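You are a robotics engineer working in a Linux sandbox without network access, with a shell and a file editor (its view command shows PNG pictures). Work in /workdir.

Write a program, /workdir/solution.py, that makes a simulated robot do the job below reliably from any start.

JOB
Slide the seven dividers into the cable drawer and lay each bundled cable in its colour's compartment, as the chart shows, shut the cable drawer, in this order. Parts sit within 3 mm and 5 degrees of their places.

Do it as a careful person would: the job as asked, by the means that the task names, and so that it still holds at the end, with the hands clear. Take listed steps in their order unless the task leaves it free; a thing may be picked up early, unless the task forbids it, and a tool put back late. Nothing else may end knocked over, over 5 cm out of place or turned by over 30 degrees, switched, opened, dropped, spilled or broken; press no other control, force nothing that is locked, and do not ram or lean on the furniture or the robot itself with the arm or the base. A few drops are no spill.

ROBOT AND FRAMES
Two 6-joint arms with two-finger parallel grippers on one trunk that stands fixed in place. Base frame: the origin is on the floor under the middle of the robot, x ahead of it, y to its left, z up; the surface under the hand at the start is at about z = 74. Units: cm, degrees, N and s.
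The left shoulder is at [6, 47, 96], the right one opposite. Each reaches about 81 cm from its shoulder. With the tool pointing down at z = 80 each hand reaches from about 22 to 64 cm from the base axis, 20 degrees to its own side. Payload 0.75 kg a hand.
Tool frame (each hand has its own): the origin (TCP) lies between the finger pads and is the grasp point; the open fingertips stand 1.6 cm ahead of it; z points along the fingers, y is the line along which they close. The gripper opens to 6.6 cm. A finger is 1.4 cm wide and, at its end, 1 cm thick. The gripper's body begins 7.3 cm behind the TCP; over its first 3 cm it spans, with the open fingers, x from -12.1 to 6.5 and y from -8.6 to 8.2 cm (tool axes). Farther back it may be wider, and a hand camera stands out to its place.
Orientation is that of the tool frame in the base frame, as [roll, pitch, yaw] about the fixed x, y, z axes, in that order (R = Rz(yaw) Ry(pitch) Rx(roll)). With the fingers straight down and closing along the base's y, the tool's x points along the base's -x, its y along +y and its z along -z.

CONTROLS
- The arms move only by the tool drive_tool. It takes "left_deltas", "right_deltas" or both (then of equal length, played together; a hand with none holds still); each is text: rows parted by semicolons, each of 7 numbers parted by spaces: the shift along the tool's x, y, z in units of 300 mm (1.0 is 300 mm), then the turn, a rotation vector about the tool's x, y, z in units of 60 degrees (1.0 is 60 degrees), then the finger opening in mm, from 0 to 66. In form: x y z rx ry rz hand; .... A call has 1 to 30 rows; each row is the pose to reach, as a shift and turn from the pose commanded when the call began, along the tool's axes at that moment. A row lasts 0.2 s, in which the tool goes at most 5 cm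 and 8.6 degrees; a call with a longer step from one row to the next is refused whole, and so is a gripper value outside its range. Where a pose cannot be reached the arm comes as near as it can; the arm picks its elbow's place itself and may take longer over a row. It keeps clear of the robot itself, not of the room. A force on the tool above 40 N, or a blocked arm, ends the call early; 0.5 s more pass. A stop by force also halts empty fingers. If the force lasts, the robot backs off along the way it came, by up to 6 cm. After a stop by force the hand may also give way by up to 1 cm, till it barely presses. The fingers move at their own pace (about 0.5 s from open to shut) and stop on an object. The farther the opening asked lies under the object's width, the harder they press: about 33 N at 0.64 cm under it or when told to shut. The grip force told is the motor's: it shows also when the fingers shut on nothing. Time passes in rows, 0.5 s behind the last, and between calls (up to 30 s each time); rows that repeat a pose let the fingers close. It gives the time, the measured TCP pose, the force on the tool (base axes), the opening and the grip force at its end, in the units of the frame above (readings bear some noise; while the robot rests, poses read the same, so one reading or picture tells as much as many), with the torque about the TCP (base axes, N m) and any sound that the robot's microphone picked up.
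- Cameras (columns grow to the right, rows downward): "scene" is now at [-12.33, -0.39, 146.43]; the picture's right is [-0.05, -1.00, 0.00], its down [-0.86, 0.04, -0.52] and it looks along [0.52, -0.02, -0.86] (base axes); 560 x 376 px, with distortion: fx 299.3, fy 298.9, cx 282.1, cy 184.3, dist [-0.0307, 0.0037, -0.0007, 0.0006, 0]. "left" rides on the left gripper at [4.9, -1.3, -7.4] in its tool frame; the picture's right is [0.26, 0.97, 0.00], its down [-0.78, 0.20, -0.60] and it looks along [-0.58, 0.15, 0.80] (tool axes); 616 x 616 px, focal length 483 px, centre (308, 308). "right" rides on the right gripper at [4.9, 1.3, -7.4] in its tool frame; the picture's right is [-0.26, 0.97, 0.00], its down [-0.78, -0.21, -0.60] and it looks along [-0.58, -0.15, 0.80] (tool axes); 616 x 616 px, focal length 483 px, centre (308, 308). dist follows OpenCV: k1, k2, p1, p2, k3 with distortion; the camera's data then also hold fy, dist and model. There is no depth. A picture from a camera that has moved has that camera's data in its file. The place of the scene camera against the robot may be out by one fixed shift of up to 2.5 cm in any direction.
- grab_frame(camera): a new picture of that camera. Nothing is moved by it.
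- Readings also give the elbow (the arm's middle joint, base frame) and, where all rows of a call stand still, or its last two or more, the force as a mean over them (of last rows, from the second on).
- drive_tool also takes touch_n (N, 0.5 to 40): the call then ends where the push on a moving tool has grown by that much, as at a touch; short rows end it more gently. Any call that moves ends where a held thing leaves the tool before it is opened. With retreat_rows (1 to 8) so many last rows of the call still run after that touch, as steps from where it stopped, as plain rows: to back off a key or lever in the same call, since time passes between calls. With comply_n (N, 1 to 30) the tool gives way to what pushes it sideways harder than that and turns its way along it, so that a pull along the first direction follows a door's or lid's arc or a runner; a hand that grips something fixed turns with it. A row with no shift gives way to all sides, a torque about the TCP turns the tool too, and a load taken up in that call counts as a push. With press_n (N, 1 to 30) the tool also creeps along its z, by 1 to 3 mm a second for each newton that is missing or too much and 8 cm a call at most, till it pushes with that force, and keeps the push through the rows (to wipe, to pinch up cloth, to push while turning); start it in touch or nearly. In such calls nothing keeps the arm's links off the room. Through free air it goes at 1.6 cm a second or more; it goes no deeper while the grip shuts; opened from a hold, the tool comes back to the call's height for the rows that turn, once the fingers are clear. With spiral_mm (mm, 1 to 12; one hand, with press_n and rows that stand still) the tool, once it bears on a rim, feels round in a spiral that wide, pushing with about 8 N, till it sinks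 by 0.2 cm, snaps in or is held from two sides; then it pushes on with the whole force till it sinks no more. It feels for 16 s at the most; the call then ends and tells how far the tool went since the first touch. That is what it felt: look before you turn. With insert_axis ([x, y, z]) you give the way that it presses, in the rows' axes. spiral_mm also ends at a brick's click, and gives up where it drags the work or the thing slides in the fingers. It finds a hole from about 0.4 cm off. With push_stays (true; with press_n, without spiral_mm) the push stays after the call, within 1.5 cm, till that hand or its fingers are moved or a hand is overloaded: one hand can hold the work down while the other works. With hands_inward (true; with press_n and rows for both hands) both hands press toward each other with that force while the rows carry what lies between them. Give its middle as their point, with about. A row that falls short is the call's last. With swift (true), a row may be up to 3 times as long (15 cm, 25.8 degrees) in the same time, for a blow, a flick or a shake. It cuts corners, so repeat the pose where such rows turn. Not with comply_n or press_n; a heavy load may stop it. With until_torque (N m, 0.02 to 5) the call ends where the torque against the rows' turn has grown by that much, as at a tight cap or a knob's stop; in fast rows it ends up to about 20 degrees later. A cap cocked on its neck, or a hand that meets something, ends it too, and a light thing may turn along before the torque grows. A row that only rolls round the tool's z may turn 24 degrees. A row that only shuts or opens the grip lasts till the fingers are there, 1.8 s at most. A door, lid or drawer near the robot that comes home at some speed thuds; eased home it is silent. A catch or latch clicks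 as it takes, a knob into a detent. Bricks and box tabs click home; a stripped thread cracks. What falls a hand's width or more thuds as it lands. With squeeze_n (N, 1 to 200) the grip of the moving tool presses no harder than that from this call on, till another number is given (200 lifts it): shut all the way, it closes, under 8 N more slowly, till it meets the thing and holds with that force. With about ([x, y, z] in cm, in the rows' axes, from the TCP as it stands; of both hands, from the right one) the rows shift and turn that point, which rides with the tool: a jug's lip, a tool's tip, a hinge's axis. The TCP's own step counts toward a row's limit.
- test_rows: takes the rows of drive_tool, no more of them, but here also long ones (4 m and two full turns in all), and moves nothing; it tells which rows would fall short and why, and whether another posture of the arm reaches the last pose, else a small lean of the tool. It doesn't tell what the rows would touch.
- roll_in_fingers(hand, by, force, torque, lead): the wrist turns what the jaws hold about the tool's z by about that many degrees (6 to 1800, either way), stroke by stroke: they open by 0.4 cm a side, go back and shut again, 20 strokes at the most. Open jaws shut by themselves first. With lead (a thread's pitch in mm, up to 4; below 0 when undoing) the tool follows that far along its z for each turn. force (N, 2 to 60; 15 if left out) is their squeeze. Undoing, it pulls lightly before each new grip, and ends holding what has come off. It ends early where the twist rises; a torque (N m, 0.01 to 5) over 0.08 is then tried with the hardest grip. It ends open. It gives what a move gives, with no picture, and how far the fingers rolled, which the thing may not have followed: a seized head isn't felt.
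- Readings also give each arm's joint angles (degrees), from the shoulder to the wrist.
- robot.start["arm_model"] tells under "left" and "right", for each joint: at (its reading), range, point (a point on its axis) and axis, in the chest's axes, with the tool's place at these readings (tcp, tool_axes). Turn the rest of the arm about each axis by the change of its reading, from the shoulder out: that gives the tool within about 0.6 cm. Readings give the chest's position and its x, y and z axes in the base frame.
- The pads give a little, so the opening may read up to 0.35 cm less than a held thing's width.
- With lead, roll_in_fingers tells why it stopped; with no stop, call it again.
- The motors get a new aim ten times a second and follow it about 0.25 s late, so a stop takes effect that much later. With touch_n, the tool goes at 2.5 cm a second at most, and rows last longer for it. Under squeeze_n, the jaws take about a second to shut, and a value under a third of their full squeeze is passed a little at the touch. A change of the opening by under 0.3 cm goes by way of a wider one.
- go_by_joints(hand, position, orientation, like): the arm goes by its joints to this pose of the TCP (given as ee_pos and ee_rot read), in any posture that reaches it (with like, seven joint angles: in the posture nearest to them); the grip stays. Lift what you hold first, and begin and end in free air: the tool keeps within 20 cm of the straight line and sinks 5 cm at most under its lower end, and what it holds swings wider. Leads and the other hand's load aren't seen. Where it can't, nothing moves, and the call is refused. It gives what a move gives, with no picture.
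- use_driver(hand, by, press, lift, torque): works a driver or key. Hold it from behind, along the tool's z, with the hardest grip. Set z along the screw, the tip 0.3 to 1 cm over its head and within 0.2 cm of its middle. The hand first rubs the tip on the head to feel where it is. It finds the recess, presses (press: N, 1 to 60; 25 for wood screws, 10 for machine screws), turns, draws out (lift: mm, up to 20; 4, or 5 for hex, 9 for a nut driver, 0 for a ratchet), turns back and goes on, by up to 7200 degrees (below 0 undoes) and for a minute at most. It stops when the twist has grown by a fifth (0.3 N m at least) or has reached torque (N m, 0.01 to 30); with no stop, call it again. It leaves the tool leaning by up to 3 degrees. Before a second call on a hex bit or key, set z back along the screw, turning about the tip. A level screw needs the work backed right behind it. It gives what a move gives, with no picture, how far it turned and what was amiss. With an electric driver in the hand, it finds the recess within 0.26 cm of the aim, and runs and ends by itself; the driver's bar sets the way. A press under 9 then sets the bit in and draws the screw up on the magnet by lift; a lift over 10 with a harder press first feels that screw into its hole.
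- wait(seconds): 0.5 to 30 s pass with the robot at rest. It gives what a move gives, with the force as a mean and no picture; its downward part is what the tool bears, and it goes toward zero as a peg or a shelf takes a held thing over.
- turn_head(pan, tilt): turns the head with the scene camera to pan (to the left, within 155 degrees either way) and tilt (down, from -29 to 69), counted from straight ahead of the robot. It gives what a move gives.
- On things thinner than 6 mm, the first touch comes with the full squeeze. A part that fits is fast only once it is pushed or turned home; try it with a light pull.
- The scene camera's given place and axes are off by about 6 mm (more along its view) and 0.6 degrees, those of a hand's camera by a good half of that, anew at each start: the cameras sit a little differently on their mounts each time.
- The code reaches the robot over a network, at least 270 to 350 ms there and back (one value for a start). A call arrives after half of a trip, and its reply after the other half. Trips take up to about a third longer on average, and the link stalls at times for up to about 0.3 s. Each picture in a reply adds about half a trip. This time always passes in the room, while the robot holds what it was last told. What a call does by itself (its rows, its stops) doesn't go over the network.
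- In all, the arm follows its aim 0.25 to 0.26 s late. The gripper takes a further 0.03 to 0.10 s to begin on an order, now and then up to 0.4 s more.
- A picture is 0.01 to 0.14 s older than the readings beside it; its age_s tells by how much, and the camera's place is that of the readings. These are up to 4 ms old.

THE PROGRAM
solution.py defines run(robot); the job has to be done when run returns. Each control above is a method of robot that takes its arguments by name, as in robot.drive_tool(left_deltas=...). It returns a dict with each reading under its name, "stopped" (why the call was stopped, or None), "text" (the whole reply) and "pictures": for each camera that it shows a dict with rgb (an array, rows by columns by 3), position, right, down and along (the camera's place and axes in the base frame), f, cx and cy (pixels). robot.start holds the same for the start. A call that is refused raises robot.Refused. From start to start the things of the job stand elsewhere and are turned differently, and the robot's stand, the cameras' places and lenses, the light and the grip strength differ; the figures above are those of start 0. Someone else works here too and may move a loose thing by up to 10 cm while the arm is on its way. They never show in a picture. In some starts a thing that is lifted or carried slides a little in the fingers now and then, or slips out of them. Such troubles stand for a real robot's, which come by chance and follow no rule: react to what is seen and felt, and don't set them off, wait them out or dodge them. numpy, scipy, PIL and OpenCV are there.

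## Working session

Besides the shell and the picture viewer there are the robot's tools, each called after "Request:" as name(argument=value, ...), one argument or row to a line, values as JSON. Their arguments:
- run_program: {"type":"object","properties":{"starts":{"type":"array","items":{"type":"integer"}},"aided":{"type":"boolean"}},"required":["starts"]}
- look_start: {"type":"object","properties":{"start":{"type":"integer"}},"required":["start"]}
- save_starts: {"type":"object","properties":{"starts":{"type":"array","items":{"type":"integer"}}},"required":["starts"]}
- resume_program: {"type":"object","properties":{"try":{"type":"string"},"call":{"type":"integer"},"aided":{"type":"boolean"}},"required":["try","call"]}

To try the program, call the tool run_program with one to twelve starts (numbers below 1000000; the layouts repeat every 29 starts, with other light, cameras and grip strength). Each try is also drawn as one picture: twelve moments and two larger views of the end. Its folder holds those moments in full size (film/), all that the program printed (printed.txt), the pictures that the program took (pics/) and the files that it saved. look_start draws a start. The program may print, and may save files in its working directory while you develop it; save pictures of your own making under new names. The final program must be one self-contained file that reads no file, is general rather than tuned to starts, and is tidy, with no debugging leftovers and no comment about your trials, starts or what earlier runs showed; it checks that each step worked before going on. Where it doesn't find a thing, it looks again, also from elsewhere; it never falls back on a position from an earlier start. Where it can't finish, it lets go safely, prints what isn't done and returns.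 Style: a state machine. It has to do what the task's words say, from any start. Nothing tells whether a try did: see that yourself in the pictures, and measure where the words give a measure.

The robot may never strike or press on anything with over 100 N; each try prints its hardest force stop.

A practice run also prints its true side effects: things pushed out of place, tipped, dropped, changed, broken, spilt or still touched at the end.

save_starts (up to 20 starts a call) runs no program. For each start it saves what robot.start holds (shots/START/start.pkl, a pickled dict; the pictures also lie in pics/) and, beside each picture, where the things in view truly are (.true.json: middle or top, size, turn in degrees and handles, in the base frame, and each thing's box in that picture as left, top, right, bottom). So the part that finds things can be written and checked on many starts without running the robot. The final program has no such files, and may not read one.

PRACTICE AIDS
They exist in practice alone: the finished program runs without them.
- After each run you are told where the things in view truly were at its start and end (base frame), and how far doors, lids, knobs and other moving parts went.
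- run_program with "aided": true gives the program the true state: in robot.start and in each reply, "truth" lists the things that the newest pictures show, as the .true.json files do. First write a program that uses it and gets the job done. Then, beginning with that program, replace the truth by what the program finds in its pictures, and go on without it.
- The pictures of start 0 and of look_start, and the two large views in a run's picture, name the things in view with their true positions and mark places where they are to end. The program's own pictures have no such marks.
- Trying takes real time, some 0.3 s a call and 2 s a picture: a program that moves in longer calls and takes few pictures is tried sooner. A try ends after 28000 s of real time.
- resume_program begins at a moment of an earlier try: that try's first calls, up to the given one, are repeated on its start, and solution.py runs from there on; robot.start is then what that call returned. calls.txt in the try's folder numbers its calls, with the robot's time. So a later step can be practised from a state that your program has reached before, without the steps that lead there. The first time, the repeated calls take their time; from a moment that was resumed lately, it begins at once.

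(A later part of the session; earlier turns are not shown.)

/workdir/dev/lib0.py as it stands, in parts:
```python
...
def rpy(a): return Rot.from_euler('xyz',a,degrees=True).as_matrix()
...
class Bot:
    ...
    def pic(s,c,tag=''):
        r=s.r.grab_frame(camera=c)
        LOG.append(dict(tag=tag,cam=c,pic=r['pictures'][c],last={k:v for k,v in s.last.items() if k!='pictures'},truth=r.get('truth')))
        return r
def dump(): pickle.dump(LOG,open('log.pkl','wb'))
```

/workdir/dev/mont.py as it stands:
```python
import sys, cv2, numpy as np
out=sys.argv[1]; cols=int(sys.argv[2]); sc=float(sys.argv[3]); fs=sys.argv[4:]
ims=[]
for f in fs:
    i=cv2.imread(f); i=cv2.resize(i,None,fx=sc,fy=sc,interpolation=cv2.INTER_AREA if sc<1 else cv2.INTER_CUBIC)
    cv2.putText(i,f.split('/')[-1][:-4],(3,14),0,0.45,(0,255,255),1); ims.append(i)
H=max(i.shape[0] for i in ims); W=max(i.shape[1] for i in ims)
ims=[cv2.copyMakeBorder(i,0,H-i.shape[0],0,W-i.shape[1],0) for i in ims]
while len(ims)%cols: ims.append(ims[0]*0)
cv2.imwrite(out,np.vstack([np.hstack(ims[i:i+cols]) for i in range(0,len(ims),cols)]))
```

```bash
cd /workdir; head -40 runs/005_start0/printed.txt | cut -c1-150; P=runs/005_start0/pics; ls $P/*.png | tail -24 | xargs -n1 basename | tr '\n' ' '; python3 dev/mont.py dev/v.png 3 0.9 $(ls $P/*.png | tail -3)
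```

```text
mv l [ 30.  40. 100.] d35 err [ 0.17 -0.12  0.02] [-0.7 -0.2 -0. ] dq [ 0.34  0.11 -0.13 -0.63 -0.36  0.47] F [7.4, -2.8, 1.5] 
mv r [ 38. -12. 100.] d53 err [-0.13 -0.09 -0.04] [-0.3  0.2  0. ] dq [ 0.07 -0.06  0.18 -0.05  0.24  0.07] F [-10.3, -10.5, -3.3] 
mv r [ 42. -15.  90.] d50 err [0.18 0.16 0.57] [ 0.3 -0.4 -0.3] dq [ 0.02 -0.22 -0.77 -0.05  0.49  0.33] F [1.5, 1.8, 4.5] 
mv r [ 50. -22.  88.] d55 err [ 0.01 -0.18  0.15] [-0.1  0.  -0.3] dq [-0.16 -0.24  0.15 -0.07  0.13  0.15] F [-15.4, -8.0, 0.0] 
mv r [ 50. -18.  85.] d53 err [0.1  0.25 0.3 ] [0.2 0.  0. ] dq [ 0.1   0.18 -0.94  0.18  0.65  0.05] F [4.3, 3.4, 3.5] 
mv r [ 50. -10.  85.] d53 err [-0.05  0.05  0.3 ] [-0.   0.   0.3] dq [ 0.05 -0.29 -0.08  0.13  0.28 -0.4 ] F [-1.9, -1.6, 3.2] 
mv r [50. -2. 87.] d56 err [-0.17 -0.12 -0.03] [-0.4  0.3  0.2] dq [ 0.04 -0.24  0.4   0.16  0.2  -0.39] F [-11.3, -16.5, 2.0] 
mv r [44. -8. 88.] d52 err [ 0.02  0.02 -1.08] [-0.9  0.4 -0.2] dq [ 0.12  1.41 -0.47 -0.38  0.    0.41] F [12.3, 12.3, -2.6] 
mv r [ 50. -20.  88.] d53 err [-0.11 -0.04 -0.12] [-0.2  0.4 -0.2] dq [ 0.01  0.16 -0.05  0.04  0.33  0.2 ] F [-12.3, -7.8, -1.7] 
mv r [ 46. -26.  88.] d42 err [ 0.07 -0.02 -0.58] [-0.3  0.7  0. ] dq [-0.06  1.01 -0.43 -0.05  0.18  0.02] F [12.3, 5.0, -2.8] 
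mv r [ 44. -26.  92.] d45 err [-0.16 -0.21 -0.91] [-0.6  1.1 -0.4] dq [-0.13  1.    0.31  0.04 -0.02  0.27] F [4.8, 2.4, -3.8] 
mv r [ 40. -26.  95.] d44 err [ 0.13  0.13 -0.42] [-0.3  0.4  0.6] dq [ 0.09  0.9  -0.42 -0.07  0.06 -0.48] F [12.0, 7.6, 1.1] 
mv r [ 38. -28.  84.] d32 err [0.3  0.26 0.46] [ 0.3 -0.5 -0.1] dq [ 0.18 -0.31 -0.64 -0.37  0.35  0.64] F [2.2, 0.4, 4.2] 
mv r [ 36. -38.  95.] d37 err [-0.26  0.14 -0.62] [ 0.3  1.  -0. ] dq [ 0.05  0.63  0.58  0.57 -0.35 -0.17] F [-0.2, 0.2, -6.1] 
mv r [ 32. -40.  90.] d30 err [ 0.1   0.23 -0.01] [ 0.4  0.3 -0.2] dq [ 0.06  0.39 -0.4   0.58  0.17 -0.06] F [9.5, 3.2, -0.4] 
mv r [ 36. -32.  85.] d35 err [-0.26 -0.1   0.1 ] [ 0.2  0.3 -0.2] dq [-0.14 -0.46  0.42  0.42  0.21 -0.21] F [-7.1, -4.4, 2.1] 
mv r [ 36. -32.  85.] d35 err [-0.2  -0.04  0.07] [ 0.2  0.3 -0.2] dq [-0.1  -0.3   0.26  0.42  0.21 -0.17] F [-4.3, -1.3, 0.1] 
mv r [ 36. -32.  85.] d24 err [ 0.16  0.03 -0.06] [-0.2  0.2 -0. ] dq [-0.06  0.4  -0.49  0.8   0.38 -0.85] F [8.8, 3.1, -2.9] 
mv r [ 30. -30. 100.] d38 err [-0.22 -0.2  -0.26] [-0.3  0.1 -0.1] dq [ 0.06 -0.27  0.78 -0.19 -0.26  0.2 ] F [-3.7, -4.0, -4.7] 
SKIP left [ 38.   2. 100.] 60.2
mv l [44.  8. 88.] d56 err [-0.12  0.01  0.21] [-0.3  0.2  0. ] dq [ 0.05 -0.4   0.33 -0.36 -0.01  0.11] F [-14.1, 15.1, -2.4] 
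mv l [50. 10. 85.] d56 err [-0.02 -0.25  0.59] [-0.5 -0.1  0. ] dq [-0.1  -0.33 -0.52 -0.32  0.45  0.02] F [-1.1, 1.7, 3.5] 
mv l [50.  0. 87.] d58 err [-0.26 -0.16  0.12] [-0.2  0.6 -0.3] dq [-0.1  -0.17 -0.14 -0.83  0.27  0.61] F [-12.6, 18.6, -0.1] 
mv l [48. 12. 88.] d53 err [-0.36  0.06 -0.72] [ 0.4  0.9 -0. ] dq [-0.09  0.41  0.63 -0.26 -0.14  0.03] F [-4.5, 2.6, -3.3] 
mv l [38. 14. 85.] d40 err [ 0.01 -0.07 -0.41] [ 0.2  0.8 -0.3] dq [ 0.22  0.81 -0.55 -1.16  0.43  1.28] F [10.2, -9.5, -4.0] 
mv l [ 35.  10. 100.] d53 err [-0.02  0.25  0.14] [-0.1 -0.1 -0.2] dq [ 0.16 -0.58  0.63  0.02 -0.2   0.36] F [-9.9, 12.3, -5.3] 
mv r [ 35. -12. 103.] d39 err [-0.22 -0.14 -0.13] [-0.3  0.1  0.1] dq [ 0.05 -0.31  0.47 -0.27 -0.01  0.15] F [-8.5, -3.5, -1.4] 
mv l [ 35.  10. 100.] d53 err [-0.09  0.08  0.21] [-0.3  0.  -0.3] dq [ 0.05 -0.46  0.32 -0.19 -0.09  0.36] F [-1.0, 2.3, 0.0] 
mv l [ 35.  10. 100.] d53 err [-0.12  0.13  0.24] [-0.   0.1  0.2] dq [ 0.02 -0.36  0.11 -0.08  0.32 -0.18] F [-9.2, 11.3, -4.8] 
mv l [ 30.  40. 100.] d35 err [ 0.19 -0.04 -0.01] [-0.8  0.  -0.2] dq [ 0.64  0.24 -0.18 -0.79 -0.27  1.01] F [8.7, -2.1, 1.6] 
mv r [ 40. -20. 100.] d45 err [-0.15 -0.22 -0.02] [-0.1 -0.2  0.1] dq [ 0.02 -0.52  0.76 -0.25 -0.31  0.09] F [-6.4, -8.3, -3.2] 
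mv r [ 50. -12.  86.] d52 err [-0.16 -0.06  0.  ] [-0.3  0.1 -0. ] dq [ 0.12 -0.15  0.24 -0.16  0.21  0.14] F [-10.5, -10.1, -0.3] 
mv r [ 50.  -11.9  86. ] d52 err [-0.07 -0.07 -0.04] [-0.2 -0.   0. ] dq [ 0.04 -0.08  0.24 -0.17 -0.01  0.08] F [-11.4, -10.7, 0.5] 
mv r [ 50.  -11.8  86. ] d52 err [-0.06 -0.16 -0.03] [-0.2 -0.  -0.1] dq [-0.03 -0.18  0.4  -0.19 -0.06  0.13] F [-11.0, -9.8, 0.2] 
mv r [ 50.  -11.7  86. ] d52 err [ 0.   -0.2  -0.02] [-0.2 -0.  -0.1] dq [-0.11 -0.16  0.34 -0.16 -0.04  0.03] F [-11.3, -10.0, -0.6] 
mv r [ 50.  -11.6  86. ] d52 err [ 0.06 -0.25  0.05] [-0.2  0.  -0.2] dq [-0.18 -0.18  0.23 -0.14  0.09  0.01] F [-11.6, -11.2, 0.2] 
mv r [ 50.  -11.5  86. ] d52 err [ 0.07 -0.33  0.06] [-0.2  0.  -0.2] dq [-0.25 -0.29  0.4  -0.13  0.   -0.04] F [-9.9, -9.2, 0.0] 
mv r [ 50.  -11.4  86. ] d52 err [ 0.04 -0.29  0.01] [-0.2 -0.  -0.1] dq [-0.21 -0.25  0.44 -0.14 -0.08 -0.07] F [-11.0, -10.5, 0.8] 
mv r [ 50.  -11.5  86. ] d52 err [ 0.05 -0.17  0.01] [-0.2 -0.  -0.1] dq [-0.12 -0.07  0.11 -0.13  0.09 -0.03] F [-7.5, -6.5, 0.9] 
mv r [ 50.  -11.6  86. ] d52 err [ 0.06 -0.06  0.01] [-0.2 -0.  -0.1] dq [-0.04  0.09 -0.19 -0.12  0.24  0.01] F [-4.0, -2.9, 1.2] 
000_scene.png 004_right.png 006_right.png 008_right.png 011_right.png 013_right.png 016_right.png 018_right.png 021_right.png 023_right.png 026_right.png 030_right.png 033_right.png 036_right.png 038_right.png 040_right.png 045_left.png 047_left.png 049_left.png 052_left.png 054_left.png 058_right.png 061_right.png 064_right.png 
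```

View /workdir/dev/v.png

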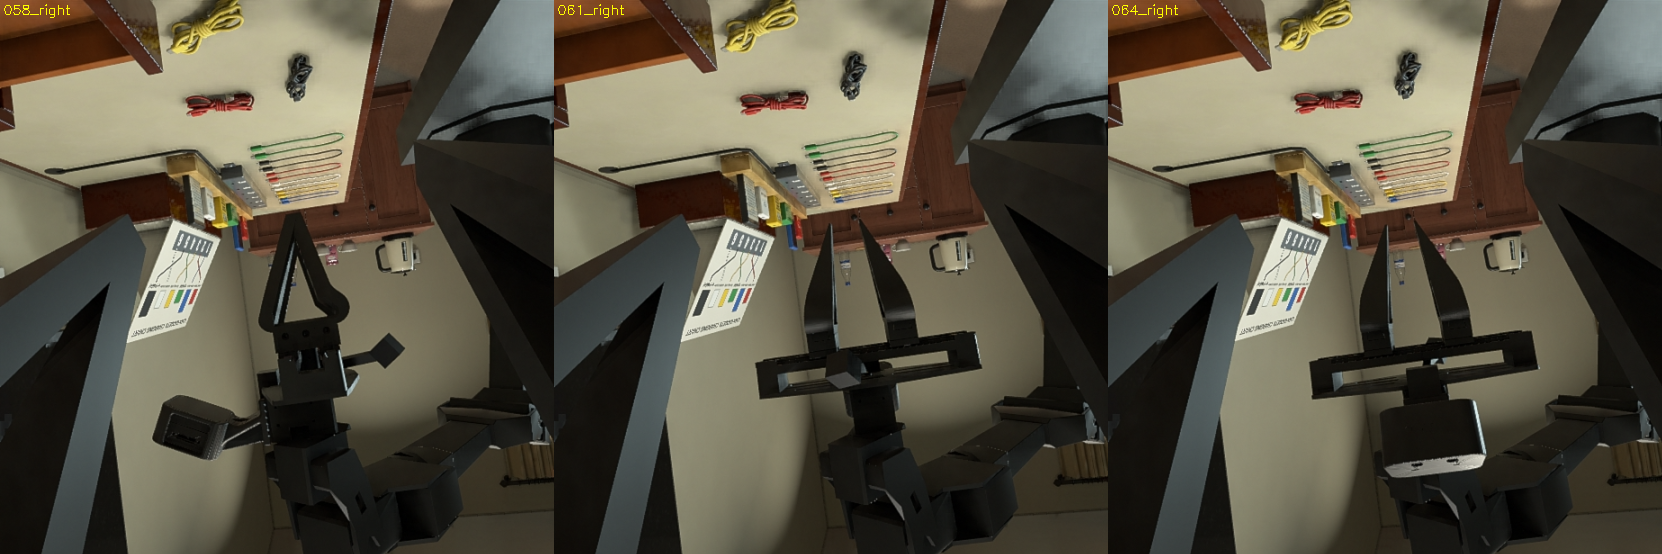

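```bash
cd /workdir; cat > dev/rect.py <<'E'
import sys; sys.path.insert(0,'dev')
from lib0 import *
import cv2
L=pickle.load(open('runs/005_start0/log.pkl','rb'))
G=[l for l in L if l['tag']=='g']
def proj(pic,P):
    d=P-pic['position']; z=d@pic['along']
    return np.stack([pic['cx']+pic['f']*(d@pic['right'])/z,pic['cy']+pic['f']*(d@pic['down'])/z],-1)
outs=[]
S=36
for l,ax,off in [(G[0],0,[0,-1.3,0]),(G[1],1,[0,0,0])]:
    p=np.array(l['last']['left_ee_pos']); R=rpy(l['last']['left_ee_rot'])
    u,v=np.meshgrid(np.arange(-13*S,9*S)/S,np.arange(-17*S,4*S)/S)
    P=p+R@np.array(off)+u[...,None]*R[:,ax]+v[...,None]*R[:,2]
    uv=proj(l['pic'],P).astype(np.float32)
    im=cv2.remap(l['pic']['rgb'],uv[...,0],uv[...,1],cv2.INTER_CUBIC)
    im=(255*(im/255.)**0.5).astype(np.uint8)
    for k in range(-13,9):
        for j in range(-17,4):
            cv2.circle(im,((k+13)*S,(j+17)*S),3 if (k%5==0 and j%5==0) else 1,(255,0,0) if k==0 or j==0 else (0,255,0),-1)
    outs.append(im)
cv2.imwrite('dev/v.png',np.hstack(outs)[...,::-1])
E
python3 dev/rect.py
```

```text
(no output)
```

View /workdir/dev/v.png

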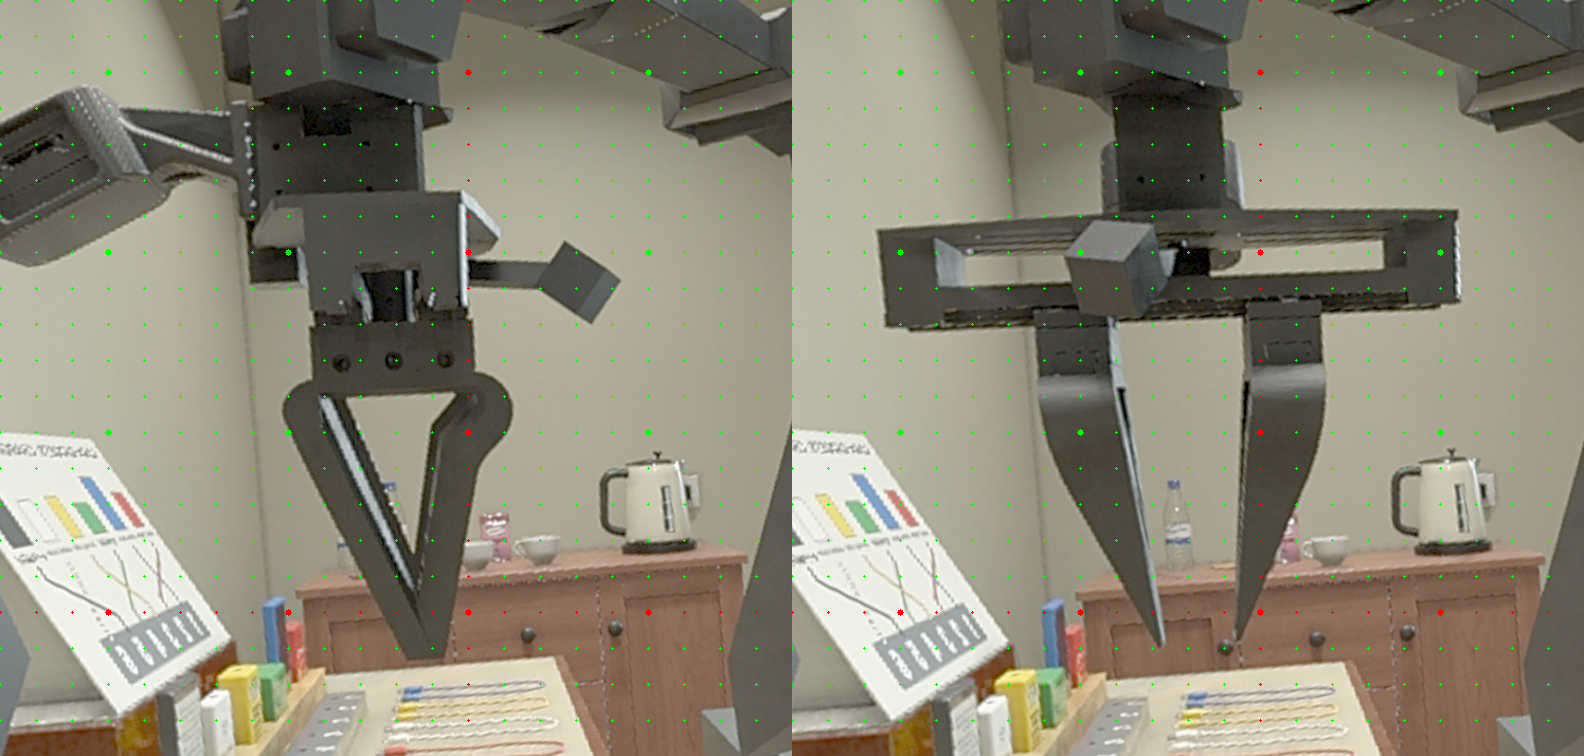

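```bash
cd /workdir; P=runs/005_start0/pics; python3 dev/mont.py dev/v.png 4 0.75 $P/008_right.png $P/013_right.png $P/016_right.png $P/021_right.png $P/026_right.png $P/030_right.png $P/033_right.png $P/038_right.png $P/040_right.png $P/047_left.png $P/052_left.png $P/054_left.png
```

```text
(no output)
```

View /workdir/dev/v.png

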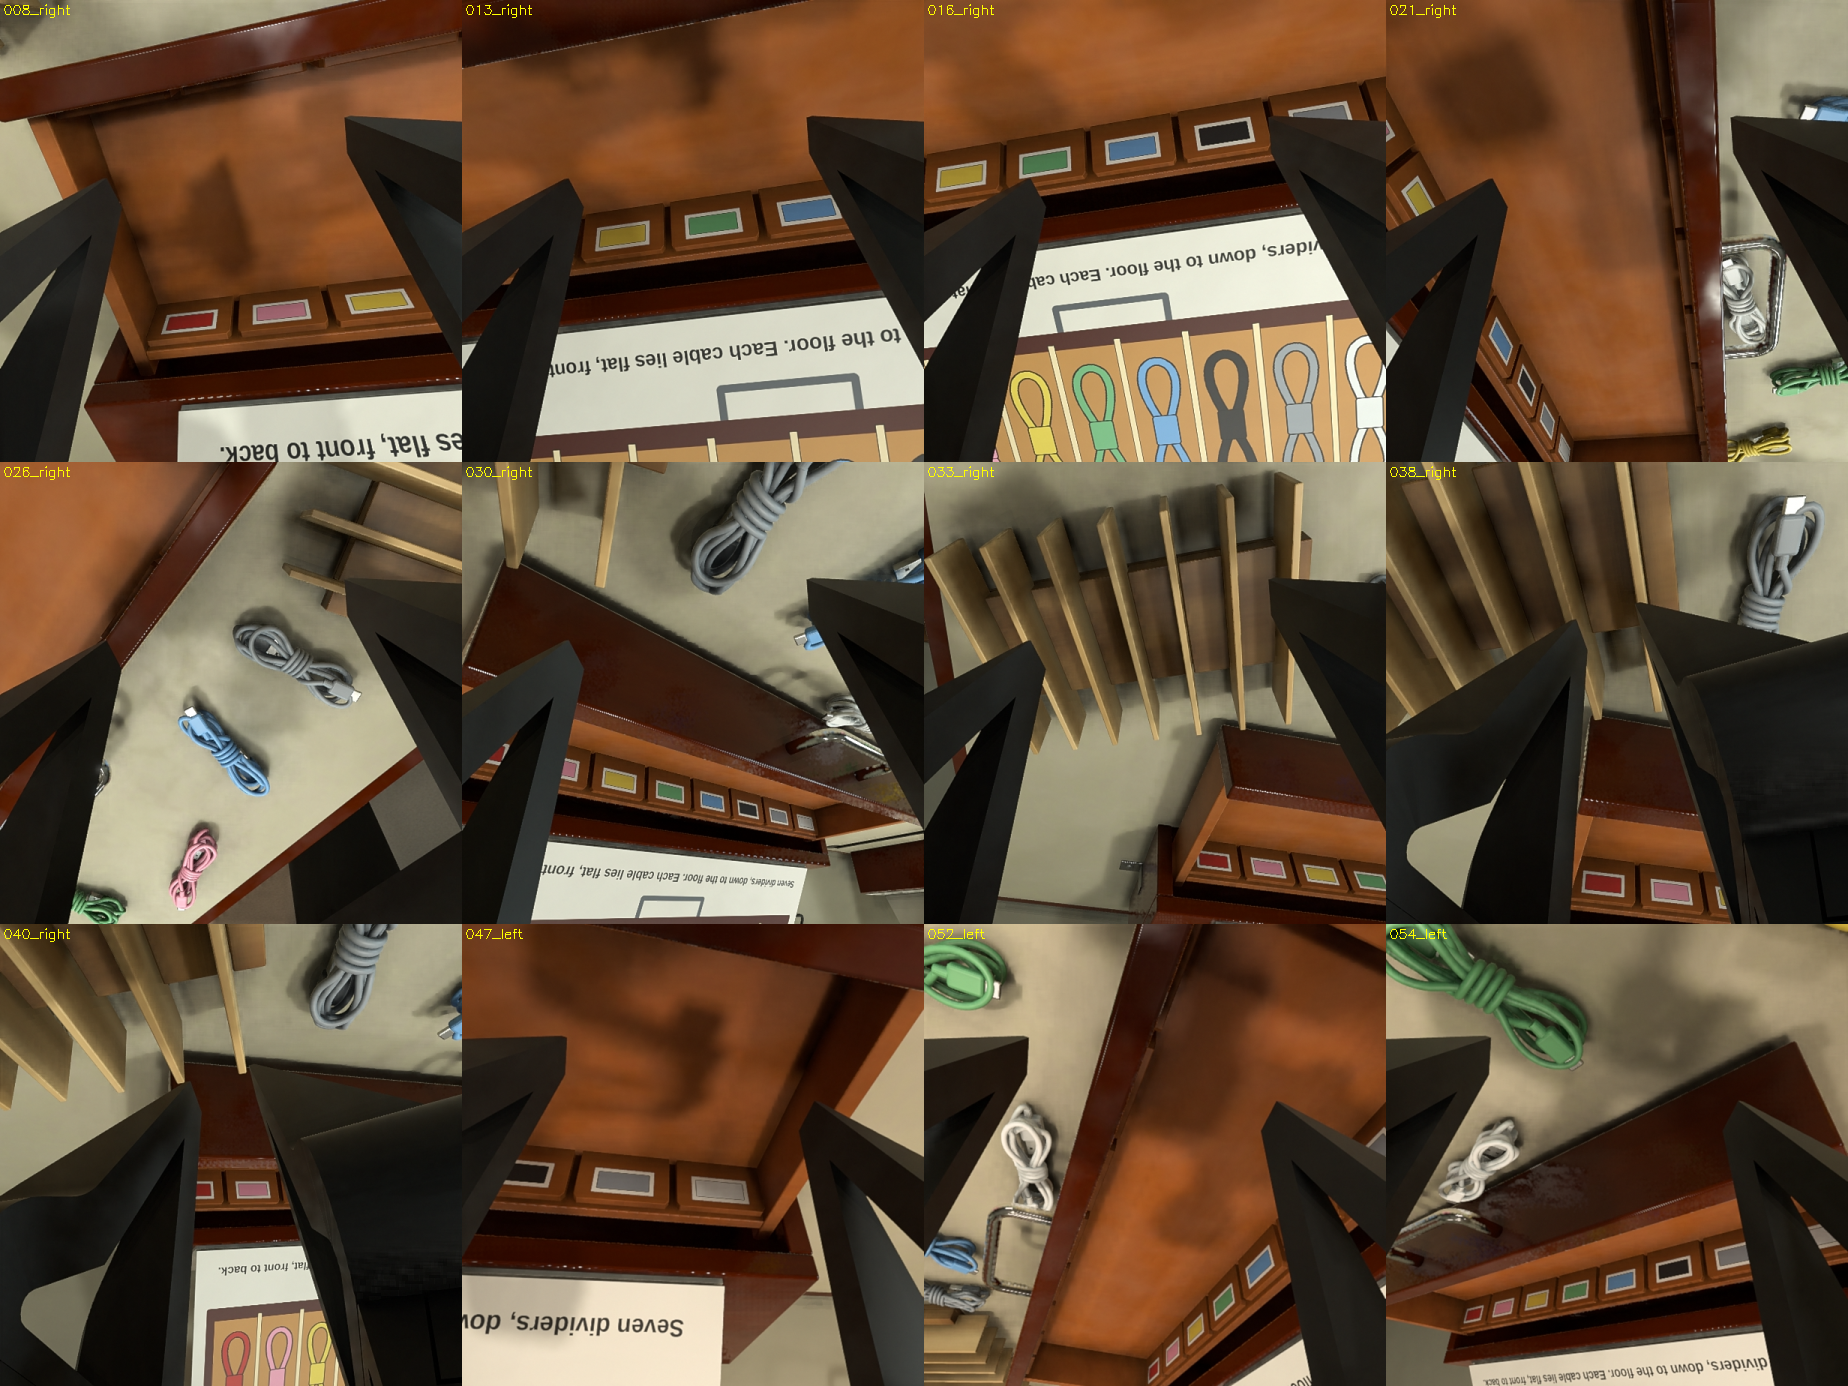

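```bash
cd /workdir; cat > dev/lab.py <<'E'
import sys; sys.path.insert(0,'dev')
from lib0 import *
import cv2
from scipy.ndimage import map_coordinates
NAMES=['white','grey','black','blue','green','yellow','pink','red']
def refine_quad(g,q):
    lines=[]
    c=q.mean(0)
    for i in range(4):
        a,b=q[i],q[(i+1)%4]; t=(b-a)/np.linalg.norm(b-a); n=np.array([t[1],-t[0]])
        if n@(a-c)<0: n=-n
        P=a+np.linspace(.15,.85,12)[:,None]*(b-a); s=np.arange(-2.5,2.6,.25)
        X=P[:,None]+s[None,:,None]*n
        v=map_coordinates(g,[X[...,1],X[...,0]],order=1,mode='nearest')
        d=np.clip(-(v[:,2:]-v[:,:-2]),0,None)**2
        o=(d*s[1:-1]).sum(1)/(d.sum(1)+1e-9)
        E=P+o[:,None]*n
        vx,vy,x0,y0=cv2.fitLine(E.astype(np.float32),cv2.DIST_HUBER,0,.01,.01).ravel()
        lines.append(np.array([vy,-vx,vx*y0-vy*x0]))
    out=[np.cross(lines[i-1],lines[i]) for i in range(4)]
    return np.array([p[:2]/p[2] for p in out])
def find_labels(rgb):
    f=cv2.GaussianBlur(rgb.astype(np.float32),(0,0),.6)
    ratio=f[...,2]/(f[...,0]+4)
    m=((ratio>.55)&(f.max(2)>45)).astype(np.uint8)
    cs,hi=cv2.findContours(m,cv2.RETR_CCOMP,cv2.CHAIN_APPROX_NONE)
    out=[]
    for c,h in zip(cs,hi[0]):
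        A=cv2.contourArea(c)
        if h[3]>=0 or not 250<A<12000: continue
        hull=cv2.convexHull(c)
        q=cv2.approxPolyDP(hull,.035*cv2.arcLength(hull,True),True)
        if len(q)!=4 or abs(cv2.contourArea(q)/A-1)>.15: continue
        q=q[:,0].astype(float)
        if q.min()<3 or q.max()>612: continue
        for _ in range(2): q=refine_quad(f[...,2],q)
        cc=q.mean(0); P=np.array([cc+.4*(p-cc) for p in q]+[cc]).round().astype(int)
        B=np.array([cc+.9*((q[i]+q[i-1])/2-cc) for i in range(4)]).round().astype(int)
        if P.min()<0 or P.max()>615 or B.min()<0 or B.max()>615: continue
        out.append((q,np.median(f[P[:,1],P[:,0]],0)/np.median(f[B[:,1],B[:,0]],0)))
    return out
REF=np.array([[1,1,1],[.65,.66,.7],[.17,.17,.18],[.45,.68,.98],[.4,.75,.5],[.95,.85,.35],[.95,.62,.78],[.78,.15,.15]])
if __name__=='__main__':
    for r in ['004','005']:
        L=pickle.load(open(f'runs/{r}_start0/log.pkl','rb'))
        for i,l in enumerate(L):
            if l['cam']=='scene': continue
            o=find_labels(l['pic']['rgb'])
            print(r,i,l['tag'],[(NAMES[np.linalg.norm(REF-c,axis=1).argmin()],round(float(np.linalg.norm(REF-c,axis=1).min()),2)) for q,c in o])
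E
python3 dev/lab.py; python3 - <<'E'
import json
print(json.dumps(json.load(open('/workdir/shots/0/pics/000_left.true.json'))['things'][-1]))
E
```

```text
004 1  [('pink', 0.09), ('yellow', 0.02), ('green', 0.06), ('blue', 0.02)]
004 2  [('pink', 0.08), ('yellow', 0.03), ('green', 0.06), ('blue', 0.05)]
004 3  [('pink', 0.03), ('yellow', 0.04), ('green', 0.07), ('blue', 0.06)]
004 4  [('pink', 0.04), ('yellow', 0.04), ('green', 0.05), ('blue', 0.03)]
004 5  [('pink', 0.02), ('yellow', 0.08), ('green', 0.05), ('blue', 0.04), ('white', 0.66)]
004 6  [('white', 0.01), ('red', 0.06), ('pink', 0.03), ('yellow', 0.03)]
004 7  [('red', 0.06), ('pink', 0.04), ('yellow', 0.02)]
004 8  [('pink', 0.04), ('white', 0.1)]
004 9  []
004 10  [('white', 0.13)]
004 11  [('white', 0.02)]
005 0 d [('red', 0.08), ('pink', 0.04), ('yellow', 0.02), ('green', 0.08), ('blue', 0.06)]
005 1 d [('red', 0.06), ('pink', 0.02), ('yellow', 0.02), ('green', 0.06), ('blue', 0.05)]
005 2 d [('red', 0.06), ('pink', 0.04), ('yellow', 0.04)]
005 3 d [('pink', 0.02), ('yellow', 0.07), ('green', 0.06)]
005 4 d [('yellow', 0.07), ('green', 0.06), ('blue', 0.09)]
005 5 d [('yellow', 0.03), ('green', 0.06), ('blue', 0.1), ('black', 0.02), ('grey', 0.05)]
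005 6 d [('white', 0.14), ('grey', 0.05), ('black', 0.02), ('blue', 0.09)]
005 7 d [('grey', 0.05), ('black', 0.1), ('blue', 0.09)]
005 8 d [('white', 0.34), ('grey', 0.13), ('black', 0.15), ('blue', 0.07), ('green', 0.09), ('pink', 0.03)]
005 9 d [('white', 0.52)]
005 10 d [('white', 0.07), ('grey', 0.05), ('black', 0.15), ('blue', 0.09), ('green', 0.07), ('yellow', 0.05)]
005 11 r [('yellow', 0.03), ('pink', 0.04), ('white', 0.13)]
005 12 r [('green', 0.08), ('yellow', 0.02), ('pink', 0.03), ('red', 0.08)]
005 13 r [('pink', 0.04), ('red', 0.09), ('white', 0.06)]
005 14 r [('white', 0.32), ('pink', 0.04), ('white', 1.05)]
005 15 d [('white', 0.11), ('grey', 0.04), ('black', 0.03), ('white', 0.03)]
005 16 d [('white', 0.14), ('grey', 0.09)]
005 17 d [('white', 0.18), ('grey', 0.08), ('black', 0.02), ('blue', 0.05), ('green', 0.06)]
005 18 d [('white', 0.23), ('yellow', 0.09), ('green', 0.11), ('blue', 0.04)]
005 19 d [('red', 0.09), ('pink', 0.11), ('yellow', 0.05), ('green', 0.08), ('blue', 0.07), ('black', 0.03), ('grey', 0.03), ('white', 0.04)]
005 20 g []
005 21 g [('white', 0.66)]
005 22 g []
{"name": "cable drawer", "centre": [53.4, -6.5, 77.1], "handles": [[42.7, -6.5, 79.4]], "moves": "slides", "axis": [-1.0, 0.0, 0.0], "now": 17.0, "shut_open": [0.0, 17.0], "box": [9, 207, 422, 454]}
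```

```bash
cd /workdir; cat > dev/ba0.py <<'E'
import sys; sys.path.insert(0,'dev')
from lab import *
from scipy.optimize import least_squares
def camR(pic): return np.stack([pic['right'],pic['down'],pic['along']],1)
def proj(R,t,P):
    d=(P-t)@R
    return 308+483.1*d[...,:2]/d[...,2:]
ims=[]
for r in ['004','005']:
    for i,l in enumerate(pickle.load(open(f'runs/{r}_start0/log.pkl','rb'))):
        if l['cam']=='scene' or l['tag']=='g': continue
        obs=[]
        R=camR(l['pic']); t=l['pic']['position']
        for q,c in find_labels(l['pic']['rgb']):
            e=np.linalg.norm(REF-c,axis=1); k=e.argmin()
            if k==0 or e[k]>.16: continue
            # order corners
            rays=np.c_[(q-308)/483.1,np.ones(4)]@R.T
            P=t+rays*((60.6-t[0])/rays[:,:1]); P-=P.mean(0)
            top=np.argsort(P[:,2])[2:]; bot=np.argsort(P[:,2])[:2]
            o=[*top[np.argsort(-P[top,1])],*bot[np.argsort(P[bot,1])]]
            obs.append((k,q[o]))
        if len(obs)>=2: ims.append(dict(name=f'{r}_{i}',l=l,R=R,t=t,obs=obs))
def corners(k,p,w,h): return np.array([[60.6,-6.5+(3.5-k)*p+a*w/2,77.1+b*h/2] for a,b in[(1,1),(-1,1),(-1,-1),(1,-1)]])
def pose(im,x): return Rot.from_rotvec(x[:3]).as_matrix()@im['R'],im['t']+x[3:]
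def res(x):
    out=[]
    for j,im in enumerate(ims):
        R,t=pose(im,x[3+6*j:9+6*j])
        for k,q in im['obs']: out.append((proj(R,t,corners(k,*x[:3]))-q).ravel())
        out.append(x[3+6*j:6+6*j]/.1); out.append(x[6+6*j:9+6*j]/3)
    return np.concatenate(out)
s=least_squares(res,np.r_[5,3,1.8,np.zeros(6*len(ims))],loss='soft_l1',f_scale=.5)
print(s.x[:3],np.median(abs(s.fun)))
for j,im in enumerate(ims):
    x=s.x[3+6*j:9+6*j]; im['R1'],im['t1']=pose(im,x)
    print(im['name'],im['l']['cam'],len(im['obs']),np.degrees(x[:3]).round(1),x[3:].round(2),np.round(np.sqrt(np.mean([(proj(im['R1'],im['t1'],corners(k,*s.x[:3]))-q)**2 for k,q in im['obs']])),2))
pickle.dump(ims,open('dev/ims.pkl','wb'))
E
python3 dev/ba0.py
```

```text
[5.88098497 3.55017226 1.82142968] 0.18309798619065987
004_1 right 4 [-0.  -2.1  4.6] [-1.59 -0.39 -1.41] 3.01
004_2 right 4 [-0.8 -1.4  4.7] [-1.49 -0.   -1.08] 7.46
004_3 right 4 [-0.1 -1.3  4.2] [-1.51  0.   -1.19] 11.28
004_4 right 4 [ 1.2 -1.5  5.2] [-1.61 -0.61 -1.14] 8.03
004_5 right 4 [ 0.5 -1.3  4.4] [-1.47 -0.13 -1.21] 7.23
004_6 right 3 [-2.3 -0.   5.2] [-2.04  0.45 -0.74] 0.12
004_7 right 3 [-2.3  0.   5.2] [-2.43  0.57 -0.79] 0.13
005_0 right 5 [-0.7 -2.2  3.9] [-1.24  0.26 -1.74] 0.13
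005_1 right 5 [-0.5 -1.3  4.9] [-1.17 -0.13 -1.09] 2.57
005_2 right 3 [-0.8 -1.1  4.1] [-1.26  0.39 -1.33] 0.06
005_3 right 3 [ 3.5 -2.2 10. ] [-1.65 -2.57 -1.2 ] 4.79
005_4 right 3 [-1.6 -0.2  4.8] [-1.14  0.14 -0.56] 0.76
005_5 right 5 [-2.2 -0.7  4.4] [-1.4   0.15 -0.6 ] 4.29
005_6 right 3 [-1.3 -1.5  4.1] [-1.09  0.51 -0.86] 0.1
005_7 right 3 [-1.6 -1.8  4.1] [-1.51  0.89 -0.88] 0.24
005_8 right 5 [-2.1 -2.2  4.1] [-1.2   0.84 -0.85] 9.87
005_10 right 5 [-2.  -2.   4.5] [-1.04  0.73 -0.67] 0.2
005_11 right 2 [-1.6 -0.3  4.4] [-0.64  0.83 -0.51] 0.12
005_12 right 4 [-1.1 -0.4  4.7] [-0.76  0.69 -0.54] 0.14
005_13 right 2 [-1.3  0.1  4.3] [-0.73  0.96 -0.27] 0.11
005_15 left 2 [ 5.   0.  -3.8] [-0.38  0.13 -1.39] 0.12
005_17 left 4 [ 5.4 -0.7 -2.2] [-0.25  0.29 -0.67] 3.3
005_18 left 3 [ 5.3 -0.2 -4.5] [-0.58 -0.93 -1.17] 0.37
005_19 left 7 [ 5.1 -0.8 -5.1] [-0.72 -0.47 -1.23] 2.36
```

```bash
cd /workdir; cat >> dev/ba0.py <<'E'
for it in range(3):
    for j,im in enumerate(ims):
        R,t=pose(im,s.x[3+6*j:9+6*j])
        e=[np.sqrt(np.mean((proj(R,t,corners(k,*s.x[:3]))-q)**2)) for k,q in im['obs']]
        if max(e)>.4: im['obs'].pop(int(np.argmax(e)))
    s=least_squares(res,s.x,loss='soft_l1',f_scale=.3)
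print(s.x[:3],np.median(abs(s.fun)))
for j,im in enumerate(ims):
    x=s.x[3+6*j:9+6*j]; im['R1'],im['t1']=pose(im,x)
    print(im['name'],im['l']['cam'],len(im['obs']),np.degrees(x[:3]).round(1),x[3:].round(2),np.round(np.sqrt(np.mean([(proj(im['R1'],im['t1'],corners(k,*s.x[:3]))-q)**2 for k,q in im['obs']])),2))
pickle.dump(ims,open('dev/ims.pkl','wb'))
# sweep
xs=np.arange(40,68,.025); zs=np.arange(73,86,.025)
X,Z=np.meshgrid(xs,zs[::-1]); acc=np.zeros(X.shape); cnt=np.zeros(X.shape)
for im in ims:
    if len(im['obs'])<3: continue
    f=np.log(cv2.GaussianBlur(im['l']['pic']['rgb'].astype(np.float32),(0,0),.7)+10)
    gx=cv2.Sobel(f,cv2.CV_32F,1,0); gy=cv2.Sobel(f,cv2.CV_32F,0,1)
    g=np.minimum(np.sqrt((gx**2+gy**2).sum(2)),1.0)
    ok=(f.max(2)>np.log(48)).astype(np.float32)
    a=np.zeros(X.shape); c=np.zeros(X.shape)
    for y in np.arange(-28,15,1.3):
        P=np.stack([X,X*0+y,Z],-1); uv=proj(im['R1'],im['t1'],P).astype(np.float32)
        uv[((P-im['t1'])@im['R1'][:,2])<2]=-9
        w=cv2.remap(ok,uv[...,0],uv[...,1],1); a+=w*cv2.remap(g,uv[...,0],uv[...,1],1); c+=w
    acc+=a/(c+1); cnt+=c/(c+1)
v=acc/(cnt+2); v=np.clip(v/np.percentile(v,99.95),0,1)
o=cv2.cvtColor((v**1.5*255).astype(np.uint8),cv2.COLOR_GRAY2BGR)
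for x in range(40,68):
    cv2.putText(o,str(x),(int((x-40)*40),12),0,.4,(0,255,255))
    for z in range(73,86): cv2.circle(o,(int((x-40)*40),len(zs)-1-int((z-73)*40)),1,(0,0,255),-1); cv2.putText(o,str(z),(0,len(zs)-int((z-73)*40)),0,.4,(0,255,255))
cv2.imwrite('dev/v.png',cv2.resize(o,None,fx=1.5,fy=1.5))
E
python3 dev/ba0.py | tail -25
```

```text
[5.92206591 3.58580921 1.83056254] 0.08913321020477838
004_1 right 3 [-1.1 -2.   3.7] [-1.55  0.32 -1.43] 0.09
004_2 right 2 [-1.  -1.2  4.1] [-1.38  0.22 -1.04] 0.11
004_3 right 2 [-0.6 -1.3  3.6] [-1.45  0.25 -1.21] 0.1
004_4 right 2 [-0.5 -1.2  3.5] [-1.42  0.28 -1.21] 0.1
004_5 right 3 [-0.4 -1.2  3.5] [-1.38  0.32 -1.22] 0.12
004_6 right 3 [-2.3 -0.2  5.2] [-2.23  0.42 -0.71] 0.09
004_7 right 3 [-2.3 -0.1  5.3] [-2.6   0.53 -0.73] 0.12
005_0 right 5 [-0.8 -2.4  3.9] [-1.55  0.24 -1.64] 0.1
005_1 right 4 [-0.9 -1.4  4.4] [-1.26  0.19 -1.06] 0.07
005_2 right 3 [-0.8 -1.2  4.1] [-1.41  0.28 -1.23] 0.08
005_3 right 2 [-1.1 -1.   4.4] [-1.34  0.23 -0.96] 0.08
005_4 right 2 [-1.7 -0.8  4.6] [-1.39  0.22 -0.64] 0.07
005_5 right 4 [-2.3 -0.9  4.3] [-1.58  0.22 -0.61] 0.14
005_6 right 3 [-1.3 -1.7  4.2] [-1.29  0.47 -0.81] 0.08
005_7 right 3 [-1.6 -1.9  4.1] [-1.61  0.77 -0.79] 0.21
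005_8 right 4 [-2.  -2.4  4.1] [-1.4  0.6 -0.8] 0.24
005_10 right 5 [-2.  -2.   4.5] [-1.23  0.54 -0.62] 0.18
005_11 right 2 [-1.6 -0.4  4.6] [-0.82  0.5  -0.48] 0.09
005_12 right 4 [-1.1 -0.5  4.8] [-1.    0.5  -0.51] 0.12
005_13 right 2 [-1.3 -0.1  4.4] [-0.99  0.71 -0.27] 0.08
005_15 left 2 [ 5.  -0.2 -3.8] [-0.6   0.23 -1.33] 0.07
005_17 left 3 [ 5.5 -1.1 -2.1] [-0.47  0.28 -0.73] 0.06
005_18 left 2 [ 5.3 -0.1 -4.5] [-0.64 -0.82 -1.04] 0.24
005_19 left 5 [ 4.9 -0.4 -5.6] [-0.32 -0.26 -1.17] 0.25
```

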